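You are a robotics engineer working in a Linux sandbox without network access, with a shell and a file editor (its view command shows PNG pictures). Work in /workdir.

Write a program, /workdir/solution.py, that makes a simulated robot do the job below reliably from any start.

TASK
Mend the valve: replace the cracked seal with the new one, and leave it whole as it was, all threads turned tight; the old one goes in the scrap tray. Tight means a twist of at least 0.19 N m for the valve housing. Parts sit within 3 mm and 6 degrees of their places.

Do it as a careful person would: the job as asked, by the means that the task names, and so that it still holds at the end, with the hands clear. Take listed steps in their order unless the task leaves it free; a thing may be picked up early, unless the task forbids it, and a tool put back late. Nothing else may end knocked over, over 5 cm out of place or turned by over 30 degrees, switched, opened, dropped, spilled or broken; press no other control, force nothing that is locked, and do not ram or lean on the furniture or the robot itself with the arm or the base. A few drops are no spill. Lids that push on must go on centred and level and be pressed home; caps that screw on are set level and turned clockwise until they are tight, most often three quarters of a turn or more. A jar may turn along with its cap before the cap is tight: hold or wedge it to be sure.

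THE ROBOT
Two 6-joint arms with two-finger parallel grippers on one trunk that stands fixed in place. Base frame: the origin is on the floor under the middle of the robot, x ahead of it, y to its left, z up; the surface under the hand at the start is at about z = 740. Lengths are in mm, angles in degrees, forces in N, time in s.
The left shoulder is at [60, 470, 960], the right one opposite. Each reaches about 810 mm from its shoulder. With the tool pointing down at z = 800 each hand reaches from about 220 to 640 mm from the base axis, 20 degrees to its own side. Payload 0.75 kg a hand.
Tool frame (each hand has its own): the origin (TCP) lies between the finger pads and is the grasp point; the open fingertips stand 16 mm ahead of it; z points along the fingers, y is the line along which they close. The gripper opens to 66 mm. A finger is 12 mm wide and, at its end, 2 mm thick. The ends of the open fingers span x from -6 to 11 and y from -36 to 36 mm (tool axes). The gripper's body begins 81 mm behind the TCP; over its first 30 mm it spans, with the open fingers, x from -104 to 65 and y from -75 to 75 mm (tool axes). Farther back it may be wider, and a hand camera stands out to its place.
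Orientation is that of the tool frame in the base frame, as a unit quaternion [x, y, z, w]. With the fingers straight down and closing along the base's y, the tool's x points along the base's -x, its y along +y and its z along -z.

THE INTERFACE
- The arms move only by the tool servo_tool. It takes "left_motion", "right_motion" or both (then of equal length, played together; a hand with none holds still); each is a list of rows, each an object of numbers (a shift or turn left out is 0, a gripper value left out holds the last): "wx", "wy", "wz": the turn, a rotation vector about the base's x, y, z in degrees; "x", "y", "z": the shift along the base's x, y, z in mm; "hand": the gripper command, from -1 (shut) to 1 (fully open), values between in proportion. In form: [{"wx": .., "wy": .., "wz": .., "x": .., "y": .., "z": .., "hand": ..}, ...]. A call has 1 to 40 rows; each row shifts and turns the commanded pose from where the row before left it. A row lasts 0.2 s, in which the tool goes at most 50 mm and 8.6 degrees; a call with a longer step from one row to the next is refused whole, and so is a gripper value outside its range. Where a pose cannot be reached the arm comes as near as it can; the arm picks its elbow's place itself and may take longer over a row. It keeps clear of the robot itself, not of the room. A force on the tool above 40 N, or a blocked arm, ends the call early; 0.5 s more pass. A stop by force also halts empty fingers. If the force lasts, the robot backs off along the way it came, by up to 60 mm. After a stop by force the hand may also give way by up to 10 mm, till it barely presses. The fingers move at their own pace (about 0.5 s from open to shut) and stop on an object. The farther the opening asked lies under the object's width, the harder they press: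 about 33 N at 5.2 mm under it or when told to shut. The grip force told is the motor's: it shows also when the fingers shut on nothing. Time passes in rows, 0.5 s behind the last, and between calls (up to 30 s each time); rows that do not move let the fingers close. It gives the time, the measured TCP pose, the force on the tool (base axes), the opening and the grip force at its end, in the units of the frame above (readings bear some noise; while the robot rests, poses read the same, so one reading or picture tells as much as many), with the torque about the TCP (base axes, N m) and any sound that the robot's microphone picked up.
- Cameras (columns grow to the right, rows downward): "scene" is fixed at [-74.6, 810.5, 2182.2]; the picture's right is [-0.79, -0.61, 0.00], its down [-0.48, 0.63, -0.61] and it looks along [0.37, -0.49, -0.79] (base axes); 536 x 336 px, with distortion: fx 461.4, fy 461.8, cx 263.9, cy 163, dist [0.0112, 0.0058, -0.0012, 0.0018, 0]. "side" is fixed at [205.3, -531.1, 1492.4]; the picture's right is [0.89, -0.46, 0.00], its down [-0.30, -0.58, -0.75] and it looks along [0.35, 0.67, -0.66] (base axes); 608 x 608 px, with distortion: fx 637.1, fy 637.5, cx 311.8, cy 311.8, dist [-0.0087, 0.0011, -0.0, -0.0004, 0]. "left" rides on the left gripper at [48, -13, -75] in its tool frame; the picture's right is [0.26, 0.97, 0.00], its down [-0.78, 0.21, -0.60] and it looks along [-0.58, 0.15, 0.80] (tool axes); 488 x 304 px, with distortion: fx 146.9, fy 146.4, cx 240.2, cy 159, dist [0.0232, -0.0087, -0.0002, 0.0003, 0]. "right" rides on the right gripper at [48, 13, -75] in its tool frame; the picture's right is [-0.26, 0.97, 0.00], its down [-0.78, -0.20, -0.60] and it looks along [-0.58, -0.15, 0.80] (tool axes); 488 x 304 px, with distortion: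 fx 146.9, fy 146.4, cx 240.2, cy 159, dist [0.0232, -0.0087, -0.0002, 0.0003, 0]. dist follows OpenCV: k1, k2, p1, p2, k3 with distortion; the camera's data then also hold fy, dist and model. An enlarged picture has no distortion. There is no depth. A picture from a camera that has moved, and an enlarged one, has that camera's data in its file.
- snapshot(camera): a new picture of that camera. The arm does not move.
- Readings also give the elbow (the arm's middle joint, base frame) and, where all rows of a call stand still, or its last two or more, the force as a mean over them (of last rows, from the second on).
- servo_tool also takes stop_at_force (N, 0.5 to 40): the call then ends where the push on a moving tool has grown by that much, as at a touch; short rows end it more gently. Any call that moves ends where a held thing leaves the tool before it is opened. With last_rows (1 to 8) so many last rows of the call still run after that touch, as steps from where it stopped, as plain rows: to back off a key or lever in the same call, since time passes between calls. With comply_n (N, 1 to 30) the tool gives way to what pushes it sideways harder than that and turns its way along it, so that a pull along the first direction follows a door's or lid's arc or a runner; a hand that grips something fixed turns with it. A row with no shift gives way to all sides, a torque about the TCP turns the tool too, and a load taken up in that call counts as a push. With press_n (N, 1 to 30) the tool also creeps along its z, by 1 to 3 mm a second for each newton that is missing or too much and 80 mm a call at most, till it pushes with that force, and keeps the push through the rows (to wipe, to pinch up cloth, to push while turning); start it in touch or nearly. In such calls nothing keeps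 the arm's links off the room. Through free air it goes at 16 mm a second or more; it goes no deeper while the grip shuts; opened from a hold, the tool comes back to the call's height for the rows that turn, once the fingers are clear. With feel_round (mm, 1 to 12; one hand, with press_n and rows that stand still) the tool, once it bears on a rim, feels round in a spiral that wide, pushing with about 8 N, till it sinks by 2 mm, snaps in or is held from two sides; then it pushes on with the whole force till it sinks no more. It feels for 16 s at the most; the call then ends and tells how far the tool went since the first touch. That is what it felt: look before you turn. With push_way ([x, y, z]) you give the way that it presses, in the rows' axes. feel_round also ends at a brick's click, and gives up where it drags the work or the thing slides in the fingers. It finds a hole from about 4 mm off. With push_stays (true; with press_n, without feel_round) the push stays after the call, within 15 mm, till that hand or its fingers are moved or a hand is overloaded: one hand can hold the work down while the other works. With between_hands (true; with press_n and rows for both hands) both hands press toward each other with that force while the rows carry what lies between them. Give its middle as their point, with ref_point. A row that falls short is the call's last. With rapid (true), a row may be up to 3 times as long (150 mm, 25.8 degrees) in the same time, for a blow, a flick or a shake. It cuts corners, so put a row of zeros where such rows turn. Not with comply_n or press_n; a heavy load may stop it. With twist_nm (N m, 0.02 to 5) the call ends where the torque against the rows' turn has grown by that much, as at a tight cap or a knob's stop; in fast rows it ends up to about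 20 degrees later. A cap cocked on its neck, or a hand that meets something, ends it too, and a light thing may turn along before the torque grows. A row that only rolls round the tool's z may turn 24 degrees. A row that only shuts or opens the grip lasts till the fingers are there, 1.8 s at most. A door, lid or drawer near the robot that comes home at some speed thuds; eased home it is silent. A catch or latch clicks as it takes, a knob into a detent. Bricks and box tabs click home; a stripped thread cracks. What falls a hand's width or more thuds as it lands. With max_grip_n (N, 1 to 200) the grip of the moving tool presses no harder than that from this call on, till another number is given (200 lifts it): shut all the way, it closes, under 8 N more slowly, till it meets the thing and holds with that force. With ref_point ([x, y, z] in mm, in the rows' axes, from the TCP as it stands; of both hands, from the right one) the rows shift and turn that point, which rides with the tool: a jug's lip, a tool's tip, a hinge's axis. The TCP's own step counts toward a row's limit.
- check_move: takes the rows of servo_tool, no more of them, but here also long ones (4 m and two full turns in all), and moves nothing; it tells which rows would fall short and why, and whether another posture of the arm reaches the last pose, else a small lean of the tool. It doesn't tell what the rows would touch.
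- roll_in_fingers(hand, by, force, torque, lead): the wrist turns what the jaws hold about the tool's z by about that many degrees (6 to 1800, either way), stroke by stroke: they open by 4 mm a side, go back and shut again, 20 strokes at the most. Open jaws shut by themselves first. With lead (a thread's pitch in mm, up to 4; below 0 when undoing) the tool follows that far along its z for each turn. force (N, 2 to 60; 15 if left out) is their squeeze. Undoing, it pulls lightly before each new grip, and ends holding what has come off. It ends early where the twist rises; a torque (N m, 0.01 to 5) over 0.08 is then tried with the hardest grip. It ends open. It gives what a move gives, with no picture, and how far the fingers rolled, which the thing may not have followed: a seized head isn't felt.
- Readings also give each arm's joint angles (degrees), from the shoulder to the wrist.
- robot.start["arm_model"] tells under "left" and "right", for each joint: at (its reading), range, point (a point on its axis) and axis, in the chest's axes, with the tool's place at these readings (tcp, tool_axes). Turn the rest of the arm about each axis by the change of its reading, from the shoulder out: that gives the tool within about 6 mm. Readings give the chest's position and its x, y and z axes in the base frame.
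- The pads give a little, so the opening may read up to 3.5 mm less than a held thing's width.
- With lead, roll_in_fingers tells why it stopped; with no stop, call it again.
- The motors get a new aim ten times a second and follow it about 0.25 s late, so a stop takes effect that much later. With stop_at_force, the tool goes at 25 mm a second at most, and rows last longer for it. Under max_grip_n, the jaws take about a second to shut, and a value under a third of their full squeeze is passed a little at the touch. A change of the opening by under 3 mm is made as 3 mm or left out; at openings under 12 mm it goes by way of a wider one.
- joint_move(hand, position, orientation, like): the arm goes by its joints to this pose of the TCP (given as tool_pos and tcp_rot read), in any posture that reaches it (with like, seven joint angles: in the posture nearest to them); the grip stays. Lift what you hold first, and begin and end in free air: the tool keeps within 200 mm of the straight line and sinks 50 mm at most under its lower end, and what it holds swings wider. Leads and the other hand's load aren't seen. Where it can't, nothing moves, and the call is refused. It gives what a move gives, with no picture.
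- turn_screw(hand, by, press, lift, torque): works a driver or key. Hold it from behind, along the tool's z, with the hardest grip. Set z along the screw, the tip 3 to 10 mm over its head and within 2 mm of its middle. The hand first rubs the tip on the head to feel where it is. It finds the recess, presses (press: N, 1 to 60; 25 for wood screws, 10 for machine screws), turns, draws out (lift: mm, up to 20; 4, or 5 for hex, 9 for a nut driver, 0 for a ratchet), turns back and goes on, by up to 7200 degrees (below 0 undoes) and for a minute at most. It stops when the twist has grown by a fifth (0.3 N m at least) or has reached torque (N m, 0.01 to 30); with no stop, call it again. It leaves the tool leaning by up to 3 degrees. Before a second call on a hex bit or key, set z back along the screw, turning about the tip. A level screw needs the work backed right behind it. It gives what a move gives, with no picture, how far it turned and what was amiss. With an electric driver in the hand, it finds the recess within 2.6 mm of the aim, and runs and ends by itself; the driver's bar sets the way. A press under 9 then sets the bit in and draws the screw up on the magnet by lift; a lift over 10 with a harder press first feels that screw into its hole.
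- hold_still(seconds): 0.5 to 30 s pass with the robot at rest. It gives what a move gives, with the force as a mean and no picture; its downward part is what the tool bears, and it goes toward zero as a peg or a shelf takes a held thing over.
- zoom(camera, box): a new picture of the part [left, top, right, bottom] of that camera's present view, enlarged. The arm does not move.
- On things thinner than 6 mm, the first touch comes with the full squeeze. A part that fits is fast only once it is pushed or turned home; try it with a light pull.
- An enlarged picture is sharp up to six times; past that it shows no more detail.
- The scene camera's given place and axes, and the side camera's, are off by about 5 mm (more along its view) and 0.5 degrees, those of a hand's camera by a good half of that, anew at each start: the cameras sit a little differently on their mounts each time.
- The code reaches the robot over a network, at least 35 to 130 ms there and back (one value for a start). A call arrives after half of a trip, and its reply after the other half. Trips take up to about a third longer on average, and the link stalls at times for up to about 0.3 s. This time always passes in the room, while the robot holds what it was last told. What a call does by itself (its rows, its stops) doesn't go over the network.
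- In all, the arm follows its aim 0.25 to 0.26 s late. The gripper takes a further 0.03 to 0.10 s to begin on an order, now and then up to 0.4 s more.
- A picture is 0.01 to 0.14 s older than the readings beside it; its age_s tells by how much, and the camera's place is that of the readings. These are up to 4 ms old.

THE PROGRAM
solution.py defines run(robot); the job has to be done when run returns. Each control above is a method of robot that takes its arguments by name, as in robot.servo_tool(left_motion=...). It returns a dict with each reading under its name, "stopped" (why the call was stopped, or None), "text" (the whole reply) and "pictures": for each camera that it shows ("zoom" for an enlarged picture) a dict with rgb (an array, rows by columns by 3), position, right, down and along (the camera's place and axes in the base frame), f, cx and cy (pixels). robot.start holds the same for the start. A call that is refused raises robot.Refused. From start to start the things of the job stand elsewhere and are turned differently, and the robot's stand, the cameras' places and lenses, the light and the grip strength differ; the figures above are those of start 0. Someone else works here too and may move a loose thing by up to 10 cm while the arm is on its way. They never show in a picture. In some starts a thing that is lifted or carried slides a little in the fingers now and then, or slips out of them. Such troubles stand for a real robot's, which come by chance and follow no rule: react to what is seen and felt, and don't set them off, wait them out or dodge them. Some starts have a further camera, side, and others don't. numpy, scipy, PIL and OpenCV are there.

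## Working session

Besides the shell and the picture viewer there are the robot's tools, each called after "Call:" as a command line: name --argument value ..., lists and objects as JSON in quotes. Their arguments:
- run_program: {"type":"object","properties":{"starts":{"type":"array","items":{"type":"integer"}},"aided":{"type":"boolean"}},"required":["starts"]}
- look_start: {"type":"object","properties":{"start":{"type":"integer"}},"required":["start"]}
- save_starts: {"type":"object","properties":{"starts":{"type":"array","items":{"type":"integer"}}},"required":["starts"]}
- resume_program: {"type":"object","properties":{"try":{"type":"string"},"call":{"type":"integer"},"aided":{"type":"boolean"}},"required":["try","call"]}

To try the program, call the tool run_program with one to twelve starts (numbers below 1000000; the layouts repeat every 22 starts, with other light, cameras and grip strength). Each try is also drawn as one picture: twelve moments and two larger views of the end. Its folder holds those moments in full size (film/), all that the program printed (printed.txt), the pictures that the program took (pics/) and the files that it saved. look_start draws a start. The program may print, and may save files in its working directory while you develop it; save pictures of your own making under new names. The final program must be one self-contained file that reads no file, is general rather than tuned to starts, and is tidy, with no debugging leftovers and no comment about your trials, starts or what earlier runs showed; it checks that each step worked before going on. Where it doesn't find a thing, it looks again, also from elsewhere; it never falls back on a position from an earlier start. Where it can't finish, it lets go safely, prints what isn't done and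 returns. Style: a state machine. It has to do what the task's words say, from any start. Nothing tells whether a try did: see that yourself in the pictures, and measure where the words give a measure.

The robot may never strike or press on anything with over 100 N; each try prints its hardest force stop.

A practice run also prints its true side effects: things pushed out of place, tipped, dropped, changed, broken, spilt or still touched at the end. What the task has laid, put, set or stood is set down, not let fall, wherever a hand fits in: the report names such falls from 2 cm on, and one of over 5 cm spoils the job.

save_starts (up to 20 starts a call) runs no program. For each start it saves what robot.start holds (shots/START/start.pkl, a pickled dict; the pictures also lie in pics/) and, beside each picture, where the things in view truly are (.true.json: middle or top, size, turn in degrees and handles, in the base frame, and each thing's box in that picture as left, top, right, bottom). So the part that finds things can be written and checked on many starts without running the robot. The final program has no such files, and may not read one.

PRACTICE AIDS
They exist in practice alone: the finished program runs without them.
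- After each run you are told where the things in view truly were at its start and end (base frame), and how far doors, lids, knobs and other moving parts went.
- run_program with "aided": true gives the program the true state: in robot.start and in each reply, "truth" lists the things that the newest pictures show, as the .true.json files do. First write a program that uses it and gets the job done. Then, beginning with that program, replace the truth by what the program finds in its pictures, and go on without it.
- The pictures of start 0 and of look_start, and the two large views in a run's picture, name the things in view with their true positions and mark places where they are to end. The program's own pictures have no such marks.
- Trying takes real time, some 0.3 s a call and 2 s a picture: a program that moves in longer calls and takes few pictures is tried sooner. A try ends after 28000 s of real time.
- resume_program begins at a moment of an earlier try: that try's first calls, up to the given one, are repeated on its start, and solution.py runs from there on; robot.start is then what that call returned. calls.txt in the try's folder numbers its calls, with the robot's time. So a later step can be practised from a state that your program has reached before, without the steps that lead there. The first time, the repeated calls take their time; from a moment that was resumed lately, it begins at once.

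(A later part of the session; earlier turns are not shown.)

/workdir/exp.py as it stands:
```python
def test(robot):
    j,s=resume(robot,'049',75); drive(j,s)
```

```bash
cd /workdir && ls && wc -l p*.py xlib.py exp.py && cat p1_geometry.py p2_vision.py
```

```text
an1.py
an10.py
an11.py
an12.py
an13.py
an14.py
an15.py
an16.py
an17.py
an2.py
an3.py
an4.py
an5.py
an6.py
an7.py
an8.py
an9.py
ba.py
dev.py
exp.py
items3.pkl
items4.pkl
kin.py
mk.sh
old
p1_geometry.py
p2_vision.py
p3_things.py
p4_arm.py
p5_hands.py
p7_job.py
pics
runs
shots
show_starts.py
showlog.py
solution.py
start0
vis.py
xlib.py
   85 p1_geometry.py
  275 p2_vision.py
  143 p3_things.py
  289 p4_arm.py
  174 p5_hands.py
  255 p7_job.py
   82 xlib.py
    2 exp.py
 1305 total
import cv2
import numpy as np
from scipy.linalg import block_diag
from scipy.spatial import ConvexHull
from scipy.spatial.transform import Rotation


# ---------------------------------------------------------------- geometry

UP = np.array([0.0, 0.0, 1.0])


def turn(vector):
    return Rotation.from_rotvec(np.asarray(vector, float), degrees=True).as_matrix()


def turn_of(matrix):
    return Rotation.from_matrix(matrix).as_rotvec(degrees=True)


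def pose(place=(0, 0, 0), axes=None):
    T = np.eye(4)
    T[:3, 3] = place
    if axes is not None:
        T[:3, :3] = axes
    return T


def inv(T):
    return pose(-T[:3, :3].T @ T[:3, 3], T[:3, :3].T)


def apply(T, points):
    return np.asarray(points, float) @ T[:3, :3].T + T[:3, 3]


def unit(v):
    v = np.asarray(v, float)
    return v / np.maximum(np.linalg.norm(v, axis=-1, keepdims=True), 1e-12)


def gap(A, B):
    """The shift and turn (outer axes) that take pose B to pose A."""
    return np.r_[A[:3, 3] - B[:3, 3], turn_of(A[:3, :3] @ B[:3, :3].T)]


def nudged(T, x):
    """The pose shifted by x[:3] and turned by x[3:] about its own origin."""
    return pose(T[:3, 3] + x[:3], turn(x[3:]) @ T[:3, :3])


def raised(T, dz):
    return pose(T[:3, 3] + dz * UP, T[:3, :3])


def along(T, distance):
    return T @ pose(distance * UP)


def tilt(T):
    return np.degrees(np.arccos(np.clip(T[2, 2], -1, 1)))


def upright(T):
    """The turn vector that stands the pose's z axis straight up."""
    return unit(np.cross(T[:3, 2], UP)) * tilt(T)


def bearing(v):
    return np.degrees(np.arctan2(v[1], v[0]))


def heading(angle):
    return np.array([np.cos(np.radians(angle)), np.sin(np.radians(angle)), 0.0])


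def hand_axes(yaw, lean=0.0):
    """Fingers down, camera looking along the bearing yaw, fingertips leaning that way by lean."""
    return turn([0, 0, yaw]) @ turn([0, -lean, 0]) @ np.diag([-1.0, 1.0, -1.0])


def yaw_of(T):
    return bearing(T[:3, 1]) - 90 + 360 * (bearing(T[:3, 1]) < -90)


# ---------------------------------------------------------------- shapes

COLOURS = dict(table=(105, 130, 152), wood=(200, 155, 88), grey=(118, 120, 124), white=(215, 212, 206),
               green=(45, 150, 58), blue=(35, 100, 190), orange=(225, 110, 30), red=(210, 55, 35),
               black=(35, 35, 36), yellow=(225, 175, 30))


def log_colour(name, light=1.0):
    return np.log(light * np.array(COLOURS[name]) + 10)


def rounded(corners):
    """An outline of (radius, height[, rounding]) corners as a polygon."""
    at = np.array([c[:2] for c in corners], float)
    points = []
    for i, corner in enumerate(corners):
        size = corner[2] if len(corner) > 2 else 0
        before, after = unit(at[i - 1] - at[i]), unit(at[(i + 1) % len(at)] - at[i])
        for t in (0, 1 / 3, 2 / 3, 1) if size > 0 else (0,):
            bow = ((1 - t) ** 2 * before + t ** 2 * after) / ((1 - t) ** 2 + t ** 2 + 2 ** 0.5 * t * (1 - t))
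            points.append(at[i] + max(size, 0) * bow)
    return np.array(points)


class Turned:
    """A solid turned about its z axis; its outline runs anticlockwise in the (radius, height) plane."""

    def __init__(self, colour, corners, light=1.0):
        self.colour = log_colour(colour, light)
        self.a = rounded(corners)
        self.ab = np.roll(self.a, -1, 0) - self.a
        self.n = unit(self.ab)[:, ::-1] * [1, -1]
        self.n_before = np.roll(self.n, 1, 0)
        bend = self.n_before[:, 0] * self.n[:, 1] - self.n_before[:, 1] * self.n[:, 0]
        self.ridges = np.flatnonzero((bend > 1e-6) & (self.a[:, 0] > 0.1))
        self.middle = (self.a[:, 1].min() + self.a[:, 1].max()) / 2 * UP
        self.size = np.hypot(self.a[:, 0], self.a[:, 1] - self.middle[2]).max()

    def contour(self, eye, step):
        """Points, tangents and outward directions of the silhouette seen from eye."""
        found = []
        for i in self.ridges:
            r, z = self.a[i]
            angle = np.linspace(0, 2 * np.pi, int(max(16, 2 * np.pi * r / step)), endpoint=False)
            out = np.stack([np.cos(angle), np.sin(angle), 0 * angle], 1)
            p = r * out + z * UP
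            n1, n2 = (n[0] * out + n[1] * UP for n in (self.n_before[i], self.n[i]))
            k = ((eye - p) * n1).sum(1) * ((eye - p) * n2).sum(1) < 0
            found.append((p[k], np.cross(UP, out[k]), (n1 + n2)[k]))
        rho, phi = max(np.hypot(*eye[:2]), 1e-6), np.arctan2(eye[1], eye[0])
        for a, ab, n in zip(self.a, self.ab, self.n):
            length = np.linalg.norm(ab)
            if n[0] < 0.1 or length < 3:
                continue
            cos = (a[0] - n[1] * (eye[2] - a[1]) / n[0]) / rho
            if abs(cos) > 0.97:
                continue
            count = int(length * np.sqrt(1 - cos ** 2) * rho / np.linalg.norm(eye - a[1] * UP) / step) + 1
            u = (np.arange(count)[:, None] + 0.5) / count
            for angle in (phi + np.arccos(cos), phi - np.arccos(cos)):
                plane = np.array([[np.cos(angle), np.sin(angle), 0], UP])
                found.append(((a + u * ab) @ plane, 0 * u + ab @ plane / length, 0 * u + n @ plane))
        return map(np.vstack, zip(*found))

    def hit(self, eye, rays):
        """How far each unit ray goes till it meets the solid."""
        far = np.full(len(rays), np.inf)
        near = (self.middle - eye) @ (self.middle - eye) - (rays @ (self.middle - eye)) ** 2 < self.size ** 2
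        d = rays[near]
        nr, nz = self.n.T
        k, dz = (self.n * self.a).sum(1) - nz * eye[2], d[:, 2:] * nz
        A = nr ** 2 * (d[:, :2] ** 2).sum(1)[:, None] - dz ** 2
        B = nr ** 2 * (d[:, :2] @ eye[:2])[:, None] + k * dz
        C = nr ** 2 * (eye[:2] @ eye[:2]) - k ** 2
        with np.errstate(all="ignore"):
            root = np.sqrt(np.where(np.abs(nr) < 1e-6, 0, B * B - A * C))
            for t in ((-B - root) / A, (-B + root) / A):
                r = np.hypot(eye[0] + t * d[:, :1], eye[1] + t * d[:, 1:2]) - self.a[:, 0]
                z = eye[2] + t * d[:, 2:] - self.a[:, 1]
                u = (r * self.ab[:, 0] + z * self.ab[:, 1]) / (self.ab ** 2).sum(1)
                on = (t > 0) & (u >= 0) & (u <= 1) & (np.abs(r * nr + z * nz) < 0.01)
                far[near] = np.minimum(far[near], np.where(on, t, np.inf).min(1, initial=np.inf))
        return far


class Block:
    """The convex solid round some points."""

    def __init__(self, colour, points):
        self.colour = log_colour(colour)
        self.points = np.asarray(points, float)
        hull = ConvexHull(self.points)
        self.middle = self.points.mean(0)
        self.planes = np.unique(hull.equations.round(6), axis=0)
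        face, side = np.nonzero(hull.neighbors > np.arange(len(hull.neighbors))[:, None])
        self.ends = self.points[np.stack([hull.simplices[face, (side + i) % 3] for i in (1, 2)])]
        self.faces = hull.equations[np.stack([face, hull.neighbors[face, side]])]

    def contour(self, eye, step):
        facing = self.faces @ np.r_[eye, 1]
        found = [np.zeros((3, 0, 3))]
        for i in np.flatnonzero(facing[0] * facing[1] < 0):
            a, b = self.ends[:, i]
            count = int(np.linalg.norm(np.cross(b - a, unit(eye - a))) / step)
            u = (np.arange(count)[:, None] + 0.5) / max(count, 1)
            found.append((a + u * (b - a), 0 * u + unit(b - a), 0 * u + self.faces[:, i, :3].sum(0)))
        return map(np.vstack, zip(*found))

    def hit(self, eye, rays):
        rate = rays @ self.planes[:, :3].T
        with np.errstate(all="ignore"):
            t = -(self.planes @ np.r_[eye, 1]) / rate
        first, last = np.where(rate < 0, t, 0).max(1), np.where(rate > 0, t, np.inf).min(1)
        return np.where((first < last) & (first > 0), first, np.inf)


def slab(colour, half_x, half_y, corner, corners):
    """A box with rounded upright edges; corners give its side as (inset, height[, rounding])."""
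    side = rounded([(-9, corners[0][1])] + [(-c[0],) + tuple(c[1:]) for c in corners] + [(-9, corners[-1][1])])
    return Block(colour, [[sx * (half_x - corner + (corner + r) * np.cos(a)),
                           sy * (half_y - corner + (corner + r) * np.sin(a)), z]
                          for r, z in side[1:-1] for sx in (1, -1) for sy in (1, -1)
                          for a in np.radians([0, 30, 60, 90])])


# ---------------------------------------------------------------- fitting shapes to pictures

class View:
    """A picture with its lens, the camera's pose as read, and a mask of what the fingers hide."""

    def __init__(self, picture):
        self.rgb = picture["rgb"]
        self.f = np.array([picture["f"], picture.get("fy", picture["f"])], float)
        self.c = np.array([picture["cx"], picture["cy"]], float)
        self.dist = np.array(picture.get("dist", np.zeros(5)), float)
        axes = np.stack([picture["right"], picture["down"], picture["along"]], 1)
        self.read = pose(picture["position"], Rotation.from_matrix(axes).as_matrix())
        self.camera = self.read
        self.soft = cv2.GaussianBlur(self.rgb.astype(np.float32), (0, 0), 0.6)
        self.hidden = np.zeros(self.rgb.shape[:2], np.uint8)

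    def project(self, points):
        """Pixels of points given in the camera's frame."""
        xy = points[..., :2] / np.maximum(points[..., 2:], 1e-3)
        x, y, r2 = xy[..., :1], xy[..., 1:], np.minimum((xy ** 2).sum(-1, keepdims=True), 4)
        k1, k2, p1, p2 = self.dist[:4]
        skew = np.concatenate([2 * p1 * x * y + p2 * (r2 + 2 * x * x), p1 * (r2 + 2 * y * y) + 2 * p2 * x * y], -1)
        return (xy * (1 + k1 * r2 + k2 * r2 * r2) + skew) * self.f + self.c

    def rays(self, uv):
        d = np.concatenate([(uv - self.c) / self.f, np.ones(uv.shape[:-1] + (1,))], -1)
        for _ in range(4 if self.dist.any() else 0):
            d[..., :2] += (uv - self.project(d)) / self.f
        return unit(d)

    def free(self, uv):
        h, w = self.hidden.shape
        u, v = np.moveaxis(np.round(np.clip(uv, -9, 9999)).astype(int), -1, 0)
        inside = (u >= 2) & (u < w - 2) & (v >= 2) & (v < h - 2)
        return inside & (self.hidden[np.clip(v, 0, h - 1), np.clip(u, 0, w - 1)] == 0)

    def sample(self, uv):
        uv = uv.astype(np.float32)
        return cv2.remap(self.soft, uv[..., 0], uv[..., 1], cv2.INTER_LINEAR, borderMode=cv2.BORDER_REPLICATE)

    def hide(self, scene, margin):
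        """Masks convex solids (shape, pose in the camera's frame), widened by margin radians."""
        mask = np.zeros_like(self.hidden)
        for shape, T in scene:
            uv = np.clip(self.project(apply(T, shape.points)), -2e4, 2e4)
            cv2.fillConvexPoly(mask, cv2.convexHull(np.round(uv).astype(np.int32)), 1)
        size = 2 * int(margin * self.f[0] + 0.5) + 1
        self.hidden |= cv2.dilate(mask, cv2.getStructuringElement(cv2.MORPH_ELLIPSE, (size, size)))


def cast(scene, rays):
    """Which of the scene's (shape, pose) each ray meets first (-1: none), and how far off."""
    far = np.stack([np.full(len(rays), 1e9)] + [s.hit(inv(T)[:3, 3], rays @ T[:3, :3]) for s, T in scene])
    return far.argmin(0) - 1, far.min(0)


def outline(view, scene, count):
    """Visible edges of the scene's first count shapes: points, pixels, normals, colour steps, owners."""
    found = []
    for i, (shape, T) in enumerate(scene[:count]):
        eye = inv(T)[:3, 3]
        p, along, out = shape.contour(eye, 4 * np.linalg.norm(eye - shape.middle) / view.f[0])
        p, along, out = apply(T, p), along @ T[:3, :3].T, out @ T[:3, :3].T
        away = unit(np.cross(along, p))
        away *= np.sign((away * out).sum(1))[:, None]
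        uv = view.project(p)
        n = unit(view.project(p + 0.05 * along) - uv)[:, ::-1] * [1, -1]
        n *= np.sign((n * (view.project(p + 0.05 * away) - uv)).sum(1))[:, None]
        k = (p[:, 2] > 10) & view.free(uv - 2 * n) & view.free(uv + 2 * n)
        found.append((p[k], uv[k], n[k], np.full(k.sum(), i)))
    p, uv, n, owner = map(np.concatenate, zip(*found))
    probes = uv[:, None] + np.array([-2.2, -0.7, 1.0, 2.5])[:, None] * n[:, None]
    who, far = (a.reshape(-1, 4) for a in cast(scene, view.rays(probes.reshape(-1, 2))))
    colour = np.array([shape.colour for shape, _ in scene] + [log_colour("table")])[who]
    changes = np.diff(colour, axis=1).any(-1)
    behind = far - np.linalg.norm(p, axis=1)[:, None]
    k = (who[:, 1] == owner) & (np.abs(behind[:, 1]) < 10) & (behind[:, 2] > -6) & (changes == [0, 1, 0]).all(1)
    return p[k], uv[k], n[k], (colour[:, 2] - colour[:, 1])[k], owner[k]


def unshaded(step):
    return step - 0.6 * step.mean(-1, keepdims=True)


def find_edges(view, uv, n, step, reach):
    """How far along each normal the edge with the expected colour step lies, and whether there is one."""
    t = np.arange(-reach - 3, reach + 3.01, 0.5)
    at = uv[:, None] + t[:, None] * n[:, None]
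    line = view.sample(at)
    logs, want, t = np.log(line + 10), unshaded(step), t[6:-6]
    seen = unshaded(logs[:, 9:-3] - logs[:, 3:-9])
    size = np.linalg.norm(want, axis=1, keepdims=True)
    along = (seen * want[:, None]).sum(-1) / size
    across = np.sqrt(np.maximum((seen ** 2).sum(-1) - along ** 2, 0))
    score = view.free(at[:, 6:-6]) * (along - 0.4 * across) / size
    best, rows = (score * (1 - 0.35 * (t / reach) ** 2)).argmax(1), np.arange(len(uv))
    there = (score[rows, best] > 0.2) & (best > 0) & (best < len(t) - 1)
    window = line[rows[:, None], best[:, None] + np.arange(1, 12)]
    slope = (np.diff(window, axis=1) * (window[:, 8] - window[:, 2])[:, None]).sum(-1)
    slope = np.maximum(slope - 0.35 * np.maximum(slope.max(1, keepdims=True), 0), 0)
    return t[best] + slope @ np.arange(-2.25, 2.3, 0.5) / (slope.sum(1) + 1e-9), there


def pixel_rates(view, p, n, pivot):
    """How edges move along their normals as the body shifts and turns about pivot."""
    g = np.concatenate([n * view.f, -(n * view.f * p[:, :2] / p[:, 2:]).sum(1, keepdims=True)], 1) / p[:, 2:]
    return np.concatenate([g, np.radians(np.cross(p - pivot, g))], 1)


class Fit:
    """The pose in the camera's frame at which a body's edges lie on those of the picture.

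    body is a list of (shape, pose in the body), others one of (shape, pose in the camera's frame);
    spread gives how far the guess may be off, along and about the body's own axes.
    """

    def __init__(self, view, body, guess, spread, others=()):
        axes = np.kron(np.eye(2), guess[:3, :3])
        prior = axes @ np.diag(1 / np.asarray(spread, float) ** 2) @ axes.T
        self.T, self.info, self.share, self.count = guess, prior, 0.0, 0
        widest = np.clip(1.3 * max(spread[:3]) * view.f[0] / np.linalg.norm(guess[:3, 3]), 10, 40)
        for reach in np.round(np.geomspace(widest, 3, int(2.3 * np.log(widest / 3)) + 2)):
            scene = [(shape, self.T @ place) for shape, place in body] + list(others)
            p, uv, n, step, owner = outline(view, scene, len(body))
            if len(p) < 8:
                self.share, self.count = 0.0, 0
                break
            t, there = find_edges(view, uv, n, step, reach)
            J, x, dx = pixel_rates(view, p, n, self.T[:3, 3]), gap(self.T, guess), np.zeros(6)
            for limit in np.geomspace(1.2 * reach, max(reach / 3, 1.0), 6):
                w = there * np.maximum(1 - ((t - J @ dx) / limit) ** 2, 0) ** 2 / (limit / 2) ** 2
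                self.info = (J.T * w) @ J + prior
                dx = np.linalg.solve(self.info, (J.T * w) @ t - prior @ x)
            self.T = nudged(self.T, dx)
            self.good, self.owner = there & (np.abs(t - J @ dx) < 1.2), owner
            self.share, self.count = self.good.mean(), self.good.sum()
            self.marks = uv + n * (J @ dx)[:, None]




def best_fit(view, body, guess, spread, others=()):
    """The fit from the guess; where that is poor, the best of those from a ring round it."""
    best = Fit(view, body, guess, spread, others)
    for angle in range(0, 360, 45) if spread[0] >= 8 else ():
        if best.share > 0.75 and best.count > 40:
            break
        fit = Fit(view, body, pose(spread[0] * heading(angle)) @ guess, spread, others)
        best = max(best, fit, key=lambda f: f.share * f.count)
    return best
```

```bash
cd /workdir && cat p3_things.py p4_arm.py
```

```text
# ---------------------------------------------------------------- the things of the job

TABLE = 740.0
HERE = np.eye(4)


def both_fingers(points):
    return [Block("black", np.array(points, float) * [1, side, 1]) for side in (1, -1)]


# The hand's frame is the tool's, moved to the middle between the fingertips.
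TIPS = pose([3.6, 0, 16])
FINGER_ENDS = both_fingers([(x, y, 0) for x in (-5, 5) for y in (0.1, 1.7)]
                           + [(15.1, 6, -54), (15.7, 25.2, -54), (-24.3, 5.4, -54), (-24, 22, -54)])
KNUCKLES = both_fingers([(x, y, z) for x, z in ((15, -54), (19, -60), (21, -72), (16, -84), (-32, -84), (-30, -66))
                         for y in (6, 27)])


def fingers(shapes, width):
    return [(shape, pose([0, side * width / 2, 0])) for shape, side in zip(shapes, (1, -1))]


def placed(body, T):
    return [(shape, T @ place) for shape, place in body]


def solid(colour, corners, light=1.0):
    return [(Turned(colour, corners, light), HERE)]


def lining(colour, radius, height):
    """The shaded wall of a bore."""
    return solid(colour, [(radius - 0.03, 0), (radius, 0), (radius, height + 0.01), (radius - 0.03, height + 0.01)], 0.5)


def hollow(colour, radius, height):
    """A dark round opening."""
    return solid(colour, [(0, height), (radius, height), (radius, height + 0.02), (0, height + 0.02)], 0.4)


class Thing:
    """Something rigid, with its origin in the middle of its underside, that rides on a carrier.

    tips is the height at which the fingertips take it, width how wide it is there, seat its height on the piston.
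    """

    def __init__(self, name, colour, radius, height, shapes, tips=0, width=0, seat=0):
        self.name, self.colour, self.radius, self.height, self.shapes = name, colour, radius, height, shapes
        self.tips, self.width, self.seat = tips, width, seat
        self.carrier, self.offset, self.riders = None, HERE, []

    @property
    def place(self):
        return self.offset if self.carrier is None else self.carrier.place @ self.offset

    @property
    def spot(self):
        return self.place[:3, 3]

    @property
    def soft(self):
        return "seal" in self.name

    @property
    def top(self):
        return apply(self.place, self.corners())[:, 2].max()

    def put(self, carrier, offset):
        if self.carrier is not None:
            self.carrier.riders.remove(self)
        self.carrier, self.offset = carrier, offset
        if carrier is not None:
            carrier.riders.append(self)

    def leave(self, carrier, place):
        self.put(carrier, inv(carrier.place) @ place)

    def body(self, without=None):
        return self.shapes + [piece for rider in self.riders if rider is not without
                              for piece in placed(rider.body(without), rider.offset)]

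    def corners(self):
        """Points round the thing and its riders, in its own frame."""
        own = [self.radius * heading(a) + z * UP for a in range(0, 360, 45) for z in (0, self.height)]
        return np.vstack([own] + [apply(rider.offset, rider.corners()) for rider in self.riders])


def make_valve():
    block = [(slab("wood", 62, 62, 3, [(0, 0, 1.1), (0, 19.8, 1.4)]), HERE)]
    base = solid("grey", [(0, 19.8), (42.1, 19.8), (42.1, 25.8, 0.8), (25.7, 25.8), (25.7, 35), (20.5, 35),
                          (20.5, 47, 0.8), (16.5, 47), (16.5, 29), (0, 29)])
    return Thing("valve", "wood", 88, 20, block + base)


def make_stand():
    return Thing("stand", "wood", 32, 27, solid("wood", [(0, 0), (32, 0), (32, 7.5, 0.8), (17, 7.5), (17, 20, 1),
                                                         (11, 20), (11, 27, 1.5), (0, 27)]))


def make_tray():
    return Thing("tray", "yellow", 80, 25, [(slab("wood", 50, 65, 10, [(0, 0, 2), (0, 25, 1)]), HERE)])


def make_housing():
    return Thing("housing", "white", 29.5, 76, lining("white", 26.5, 76)
                 + solid("white", [(26.5, 0), (29.46, 0, 0.5), (29.46, 76, 0.7), (26.5, 76)]), 62, 59)


def make_piston():
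    return Thing("piston", "white", 16, 106, hollow("white", 8.9, 106)
                 + solid("white", [(0, 0), (16.1, 0, 1), (16.1, 18), (12.13, 18), (12.13, 106, 1.2), (0, 106)]), 88, 24)


def make_seal(name, colour):
    return Thing(name, colour, 25, 4, solid(colour, [(12.55, 0), (25.05, 0, 1.05), (25.05, 4, 1.05), (12.55, 4)]),
                 -0.7, 50, 18)


def make_collar():
    return Thing("collar", "orange", 22, 16, lining("orange", 12.8, 16)
                 + solid("orange", [(12.8, 0), (22.1, 0, 0.6), (22.1, 3.4, 0.8), (17.1, 3.4), (17.1, 16, 1.2),
                                    (12.8, 16)]), 6.5, 34, 22)


def make_float():
    return Thing("float", "blue", 24, 24, lining("blue", 12.8, 24)
                 + solid("blue", [(12.8, 0), (24, 0, 2), (24, 24, 2), (12.8, 24)]), 7, 48, 38)


def make_lid():
    return Thing("lid", "grey", 29.5, 18, lining("grey", 13, 18)
                 + solid("grey", [(13, 0), (26, 0), (26, 6), (29.45, 6), (29.45, 18, 2.3), (13, 18)]), 8.5, 59, 62)


def make_funnel():
    return Thing("funnel", "green", 19, 38, hollow("green", 16.6, 38)
                 + solid("green", [(0, 0), (8.8, 0), (8.8, 10), (12.7, 10), (12.7, 24), (19, 34.5), (19, 38, 0.5),
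                                   (0, 38)]), 23, 36.5, 96)


# The piston's dark bore and the black seal as they show from below, against any light background.
UNDERSIDE = (hollow("black", 9, -0.05) + solid("table", [(0, 0), (16.1, 0, 1), (16.1, 18), (0, 18)])
             + placed(make_seal("seal", "black").shapes, pose(18 * UP)))
# ---------------------------------------------------------------- the arms

JOINTS = [0, 1, 3, 4, 5, 6]
STILL = np.zeros(6)


class Trouble(Exception):
    """A step did not work."""


def cross_matrix(v):
    return np.cross(np.eye(3), v)


def carried(offset):
    """Maps a shift and turn about one point to those about a point at this offset from it."""
    M = np.eye(6)
    M[:3, 3:] = -np.radians(cross_matrix(offset))
    return M


class Chain:
    """An arm's kinematics as its motors read them."""

    def __init__(self, start, side):
        model, chest = start["arm_model"][side], np.array(start["chest position"])
        self.at, self.range = np.array(model["at"])[JOINTS], np.array(model["range"])[JOINTS]
        self.points, self.axes = np.array(model["point"])[JOINTS] + chest, unit(np.array(model["axis"])[JOINTS])
        self.tool = pose(model["tcp"] + chest, Rotation.from_matrix(np.transpose(model["tool_axes"])).as_matrix())

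    def forward(self, q):
        """The tool's pose, and its shift and turn for a degree of each joint."""
        T, points, axes = np.eye(4), [], []
        for point, axis, R in zip(self.points, self.axes, turn(self.axes * (q - self.at)[:, None])):
            points.append(apply(T, point))
            axes.append(T[:3, :3] @ axis)
            T = T @ pose(point - R @ point, R)
        T = T @ self.tool
        return T, np.vstack([np.radians(np.cross(axes, T[:3, 3] - points)).T, np.transpose(axes)])


def solve(forward, goal, q):
    """The joint angles near q at which forward gives the goal, or None."""
    for _ in range(40):
        T, J = forward(q)
        miss = gap(goal, T)
        if np.abs(miss).max() < 0.005:
            return q
        step = np.linalg.solve(J.T @ J + 1e-4 * np.eye(6), J.T @ miss)
        q = q + step * min(1, 15 / np.abs(step).max())
    return None


class Arm:
    """Moves one hand by its true pose.

    The true pose is the read one plus errors that a Kalman filter learns from pictures: joint offsets, sag,
    offsets of the hand and of the mount, and a rest that holds only near the last picture's posture.
    Each joint sticks within a band of its command, so commands lead by the band's edge.
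    """

    ERRORS = np.r_[[2.5] * 6, [0.6] * 3, [3] * 3, [1] * 3, [8, 8, 3, 0.5, 0.5, 1], [0.8] * 3, [0.2] * 3]
    LAGS = np.r_[4, 4, 8, 0.7, 0.7, 0.4, [0.6] * 6, 0.04, 0.2, 0.08, 0.08, 0.08, 0.08, 0.05, 0.3, 0.2, 0.1, 0.1, 0.1]
    STICKING = np.array([0.06, 0.12, 0.12, 0.1, 0.12, 0.15])
    STIFFNESS = np.array([150, 240, 280, 60, 200, 60])

    def __init__(self, robot, side):
        self.robot, self.side, self.chain = robot, side, Chain(robot.start, side)
        self.shoulder, self.partner = self.chain.points[1], None
        self.take_reading(robot.start)
        self.aim_q, self.aim = self.q, self.chain.forward(self.q)[0]
        self.lags = np.r_[np.zeros(12), 0.16, 1.05, 0.3, 0.2, 0.2, 0.3, np.zeros(6)]
        self.lag_doubt = np.diag(self.LAGS ** 2)
        self.eye_read = self.eye = inv(self.chain.tool @ TIPS) @ View(robot.start["pictures"][side]).read
        self.errors, self.doubt, self.seen_q = np.zeros(27), np.diag(self.ERRORS ** 2), self.q
        self.picture_size = robot.start["pictures"][side]["rgb"].shape[1::-1]
        self.lens = View(robot.start["pictures"][side])

    def take_reading(self, reply):
        read = pose(reply[self.side + "_tool_pos"], Rotation.from_quat(reply[self.side + "_tcp_rot"]).as_matrix())
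        q = np.array(reply[self.side + "_joint angles"])[JOINTS]
        T, J = self.chain.forward(q)
        weight = 1 / np.array([0.12] * 3 + [0.04] * 3) ** 2
        self.q = q + np.linalg.solve((J.T * weight) @ J + np.eye(6) / 0.04 ** 2, (J.T * weight) @ gap(read, T))
        self.width, self.reply = reply[self.side + "_gripper_width"], reply

    def call(self, name, **arguments):
        reply = getattr(self.robot, name)(**arguments)
        self.take_reading(reply)
        self.partner.take_reading(reply)

    # The true pose.

    def nearness(self, q):
        return np.exp(-np.sum(((q - self.seen_q) / [20, 20, 25, 20, 25, 50]) ** 2))

    def model(self, q):
        """The hand's true pose, and its rates by the joints and by the errors."""
        e, near = self.errors, self.nearness(q)
        sag = np.zeros((6, 3))
        sag[[1, 2, 4], [0, 1, 2]] = self.chain.forward(q)[1][2, [1, 2, 4]] / 8
        tool, J = self.chain.forward(q + e[:6] + sag @ e[6:9])
        T = tool @ TIPS @ pose(e[9:12], turn(e[12:15]))
        J = carried(T[:3, 3] - tool[:3, 3]) @ J
        mount = carried(T[:3, 3] - self.shoulder)
        T = nudged(T, mount @ e[15:21] + near * e[21:])
        return T, J, np.hstack([J, J @ sag, np.kron(np.eye(2), T[:3, :3]), mount, near * np.eye(6)])

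    @property
    def place(self):
        return self.model(self.q)[0]

    def learn(self, view, fit, place, unknown):
        """Takes in that the picture shows a thing at place, as fit tells, but for the unknown shifts and turns."""
        near = self.nearness(view.q)
        fade = np.r_[np.ones(21), [0.95 * near] * 6]
        self.errors, self.seen_q = self.errors * fade, view.q
        self.doubt = self.doubt * np.outer(fade, fade) + np.diag((1 - fade ** 2) * self.ERRORS ** 2)
        seen = place @ inv(fit.T) @ inv(self.eye)
        G = np.kron(np.eye(2), (seen @ self.eye)[:3, :3].T) @ carried(place[:3, 3] - seen[:3, 3])
        slack = 50 * carried(seen[:3, 3] - place[:3, 3])[:, unknown]
        noise = 6 * np.linalg.inv(G.T @ fit.info @ G) + np.diag([0.1] * 3 + [0.03] * 3) ** 2 + slack @ slack.T
        before = self.errors
        for _ in range(3):
            T, _, A = self.model(view.q)
            gain = self.doubt @ A.T @ np.linalg.inv(A @ self.doubt @ A.T + noise)
            self.errors = before + gain @ (gap(seen, T) + A @ (self.errors - before))
        self.doubt = self.doubt - gain @ A @ self.doubt
        view.camera = self.model(view.q)[0] @ self.eye

    # Looking.

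    def look(self, points=None):
        """A picture from the hand's camera, enlarged to hold these points if any are given."""
        if points is None:
            view = View(self.robot.snapshot(camera=self.side)["pictures"][self.side])
        else:
            uv = self.lens.project(apply(inv(self.place @ self.eye), points))
            view = zoom(self.robot, self.side, uv, self.picture_size)
        view.q = solve(self.chain.forward, view.read @ inv(TIPS @ self.eye_read), self.q)
        view.q = self.q if view.q is None else view.q
        view.camera = self.model(view.q)[0] @ self.eye
        view.hide([(shape, inv(self.eye) @ T) for shapes in (FINGER_ENDS, KNUCKLES)
                   for shape, T in fingers(shapes, self.width)], 0.008)
        return view

    def find_fingers(self):
        """Finds where the camera sits on the hand from where it sees the open fingers."""
        view = self.look(apply(self.place, [(x, y, z) for x in (-12, 12) for y in (-42, 42) for z in (6, -15)]))
        view.hidden[:] = 0
        view.hide([(shape, inv(self.eye) @ T) for shape, T in fingers(KNUCKLES, self.width)], 0.15)
        fit = Fit(view, fingers(FINGER_ENDS, self.width), inv(self.eye), [4, 4, 4, 0.2, 0.2, 0.2])
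        if fit.share > 0.7:
            self.eye = inv(fit.T)
        return fit.share > 0.7

    # Moving.

    def joints_for(self, goal, q=None):
        q = solve(lambda q: self.model(q)[:2], goal, self.q if q is None else q)
        if q is None:
            raise Trouble(f"the {self.side} hand does not reach {goal[:3, 3].round()}")
        return q

    def lead_rates(self, q, way):
        """How the lead that each joint's command needs, going that way, depends on the lags."""
        T, J = self.chain.forward(q)
        offset = np.linalg.solve(J.T @ J + 1e-4 * np.eye(6), J.T) @ block_diag(np.eye(3), T[:3, :3])
        return np.hstack([offset, np.diag(J[2] / 8), np.diag(way), np.eye(6)])

    def command(self, q, way=STILL):
        return q + self.lead_rates(q, way) @ self.lags

    def send(self, aims, grip=None, **options):
        """Commands these joint angles, one row each; tells why the call stopped early, if it did."""
        rows = []
        for q in aims:
            T = self.chain.forward(q)[0]
            rows.append(dict(zip(("x", "y", "z", "wx", "wy", "wz"), map(float, gap(T, self.aim)))))
            self.aim, self.aim_q = T, q
            if grip is not None:
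                rows[-1]["hand"] = float(np.clip(grip / 33 - 1, -1, 1))
        self.call("servo_tool", **{self.side + "_motion": rows}, **options)
        stopped = self.reply["stopped"] or ("out of reach" if "out of reach" in self.reply["text"] else None)
        if stopped:
            self.lose_aim()
        return stopped

    def lose_aim(self):
        self.aim_q = self.command(self.q)
        self.aim = self.chain.forward(self.aim_q)[0]
        self.lag_doubt[:6, :6] += np.diag(2 * self.LAGS[:6]) ** 2

    def follow(self, path, free=True, **options):
        """Leads the joints along the path and eases them; in free air, learns the lags from where they end."""
        start, last, way, aims = self.q, self.q, STILL, []
        for q in path:
            moves = np.abs(q - last) > 0.03
            way, last = np.where(moves, np.sign(q - last), way), np.where(moves, q, last)
            aims.append(self.command(q, way))
        stopped = self.send(aims + [aims[-1]] * 2 + [self.command(path[-1])], **options)
        drift = 0.02 + 0.004 * np.abs(path[-1] - start).max()
        self.lag_doubt[18:, 18:] += np.diag(drift * self.LAGS[18:] / 0.2) ** 2
        if free and not stopped:
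            A = self.lead_rates(self.q, way)[way != 0]
            noise = np.diag(self.STICKING[way != 0] ** 2)
            gain = self.lag_doubt @ A.T @ np.linalg.inv(A @ self.lag_doubt @ A.T + noise)
            self.lags = self.lags + gain @ ((aims[-1] - self.q)[way != 0] - A @ self.lags)
            self.lag_doubt = self.lag_doubt - gain @ A @ self.lag_doubt
        return stopped

    def line(self, goal, speed):
        """Joint angles, one for each row, along the straight way to the goal."""
        start = self.place
        way = gap(goal, start)
        rows = max(np.linalg.norm(way[:3]) / (0.2 * speed), np.linalg.norm(way[3:]) / min(0.1 * speed, 5.0))
        count = int(np.clip(1.3 * rows + 2, 2, 37))
        u = np.arange(1, count + 1) / count
        path = [self.q]
        for share in u - 0.3 * np.sin(2 * np.pi * u) / (2 * np.pi):
            path.append(self.joints_for(nudged(start, share * way), path[-1]))
        return path[1:]

    def move(self, goal, speed=120, **options):
        return self.follow(self.line(goal, speed), **options)

    def settle(self, goal, within=0.4, tries=8):
        """Closes the last gap: by the whole arm, and the last millimetre by the wrist alone."""
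        for i in range(tries):
            T, J, _ = self.model(self.q)
            miss = gap(goal, T)
            if np.linalg.norm(miss[:2]) > 1.5 or abs(miss[2]) > 2 or np.abs(miss[3:]).max() > 0.8:
                self.move(goal, 20)
            elif np.linalg.norm(miss[:2]) > within:
                self.follow([self.q + np.r_[0, 0, 0, np.linalg.solve(J[[0, 1, 5], 3:], [*miss[:2], 0])]])
            else:
                return i
        return tries

    def swing(self, goal, like):
        """Goes to the goal by the joints, in the posture near like."""
        q = self.joints_for(goal, like)
        T = self.chain.forward(self.command(q))[0]
        self.call("joint_move", hand=self.side, position=T[:3, 3].tolist(),
                  orientation=Rotation.from_matrix(T[:3, :3]).as_quat().tolist(), like=np.insert(q, 2, 0).tolist())
        self.lose_aim()

    def shove(self, work, goal, most, step):
        """Goes to the goal along the work's axis, with up to most newtons; tells how far it fell short.

        The work may give way, as in the other hand; the goal then moves with it.
        """
        start = work.place
        goal, force, trim, stalls = inv(start) @ goal, 0.0, np.zeros(6), 0
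        sign = np.sign((goal - inv(start) @ self.place)[2, 3])

        def left():
            return sign * (goal - inv(work.place) @ self.place)[2, 3]

        for _ in range(150):
            before = left()
            if before < 0.4 or stalls > 2:
                break
            T, J, _ = self.model(self.q)
            trim = np.clip(0.9 * trim + 0.4 * gap(along(work.place, -sign * before) @ goal, T), -3, 3)
            q = self.joints_for(nudged(along(work.place, -sign * max(before - step, 0)) @ goal, trim))
            give = np.degrees(np.degrees(sign * work.place[:3, 2] @ J[:3]) / 1000 / self.STIFFNESS)
            if self.send([self.command(q, np.clip((q - self.q) / 0.05, -1, 1)) + force * give] * 2):
                force, stalls = 0.5 * force, stalls + 1
                continue
            stalls += force >= most and before - left() < 0.3
            force = np.clip(force + min(step, before) - (before - left()), 0, most)
        short = left()
        self.send([self.command(self.q)] * 2)
        if np.linalg.norm((work.place - start)[:3, 3]) > 3:
            self.move(start @ inv(work.place) @ self.place, 20, free=False)
        return short


def zoom(robot, camera, uv, size):
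    """An enlarged picture of the box round these pixels."""
    size = np.array(size)
    low, high = uv.min(0), uv.max(0)
    half = np.clip((high - low).astype(float) / size, 1 / 6, 1).max() * size / 2
    middle = np.clip((low + high) / 2, half, size - half)
    box = np.round(np.r_[middle - half, middle + half]).astype(int)
    return View(robot.zoom(camera=camera, box=box.tolist())["pictures"]["zoom"])
```

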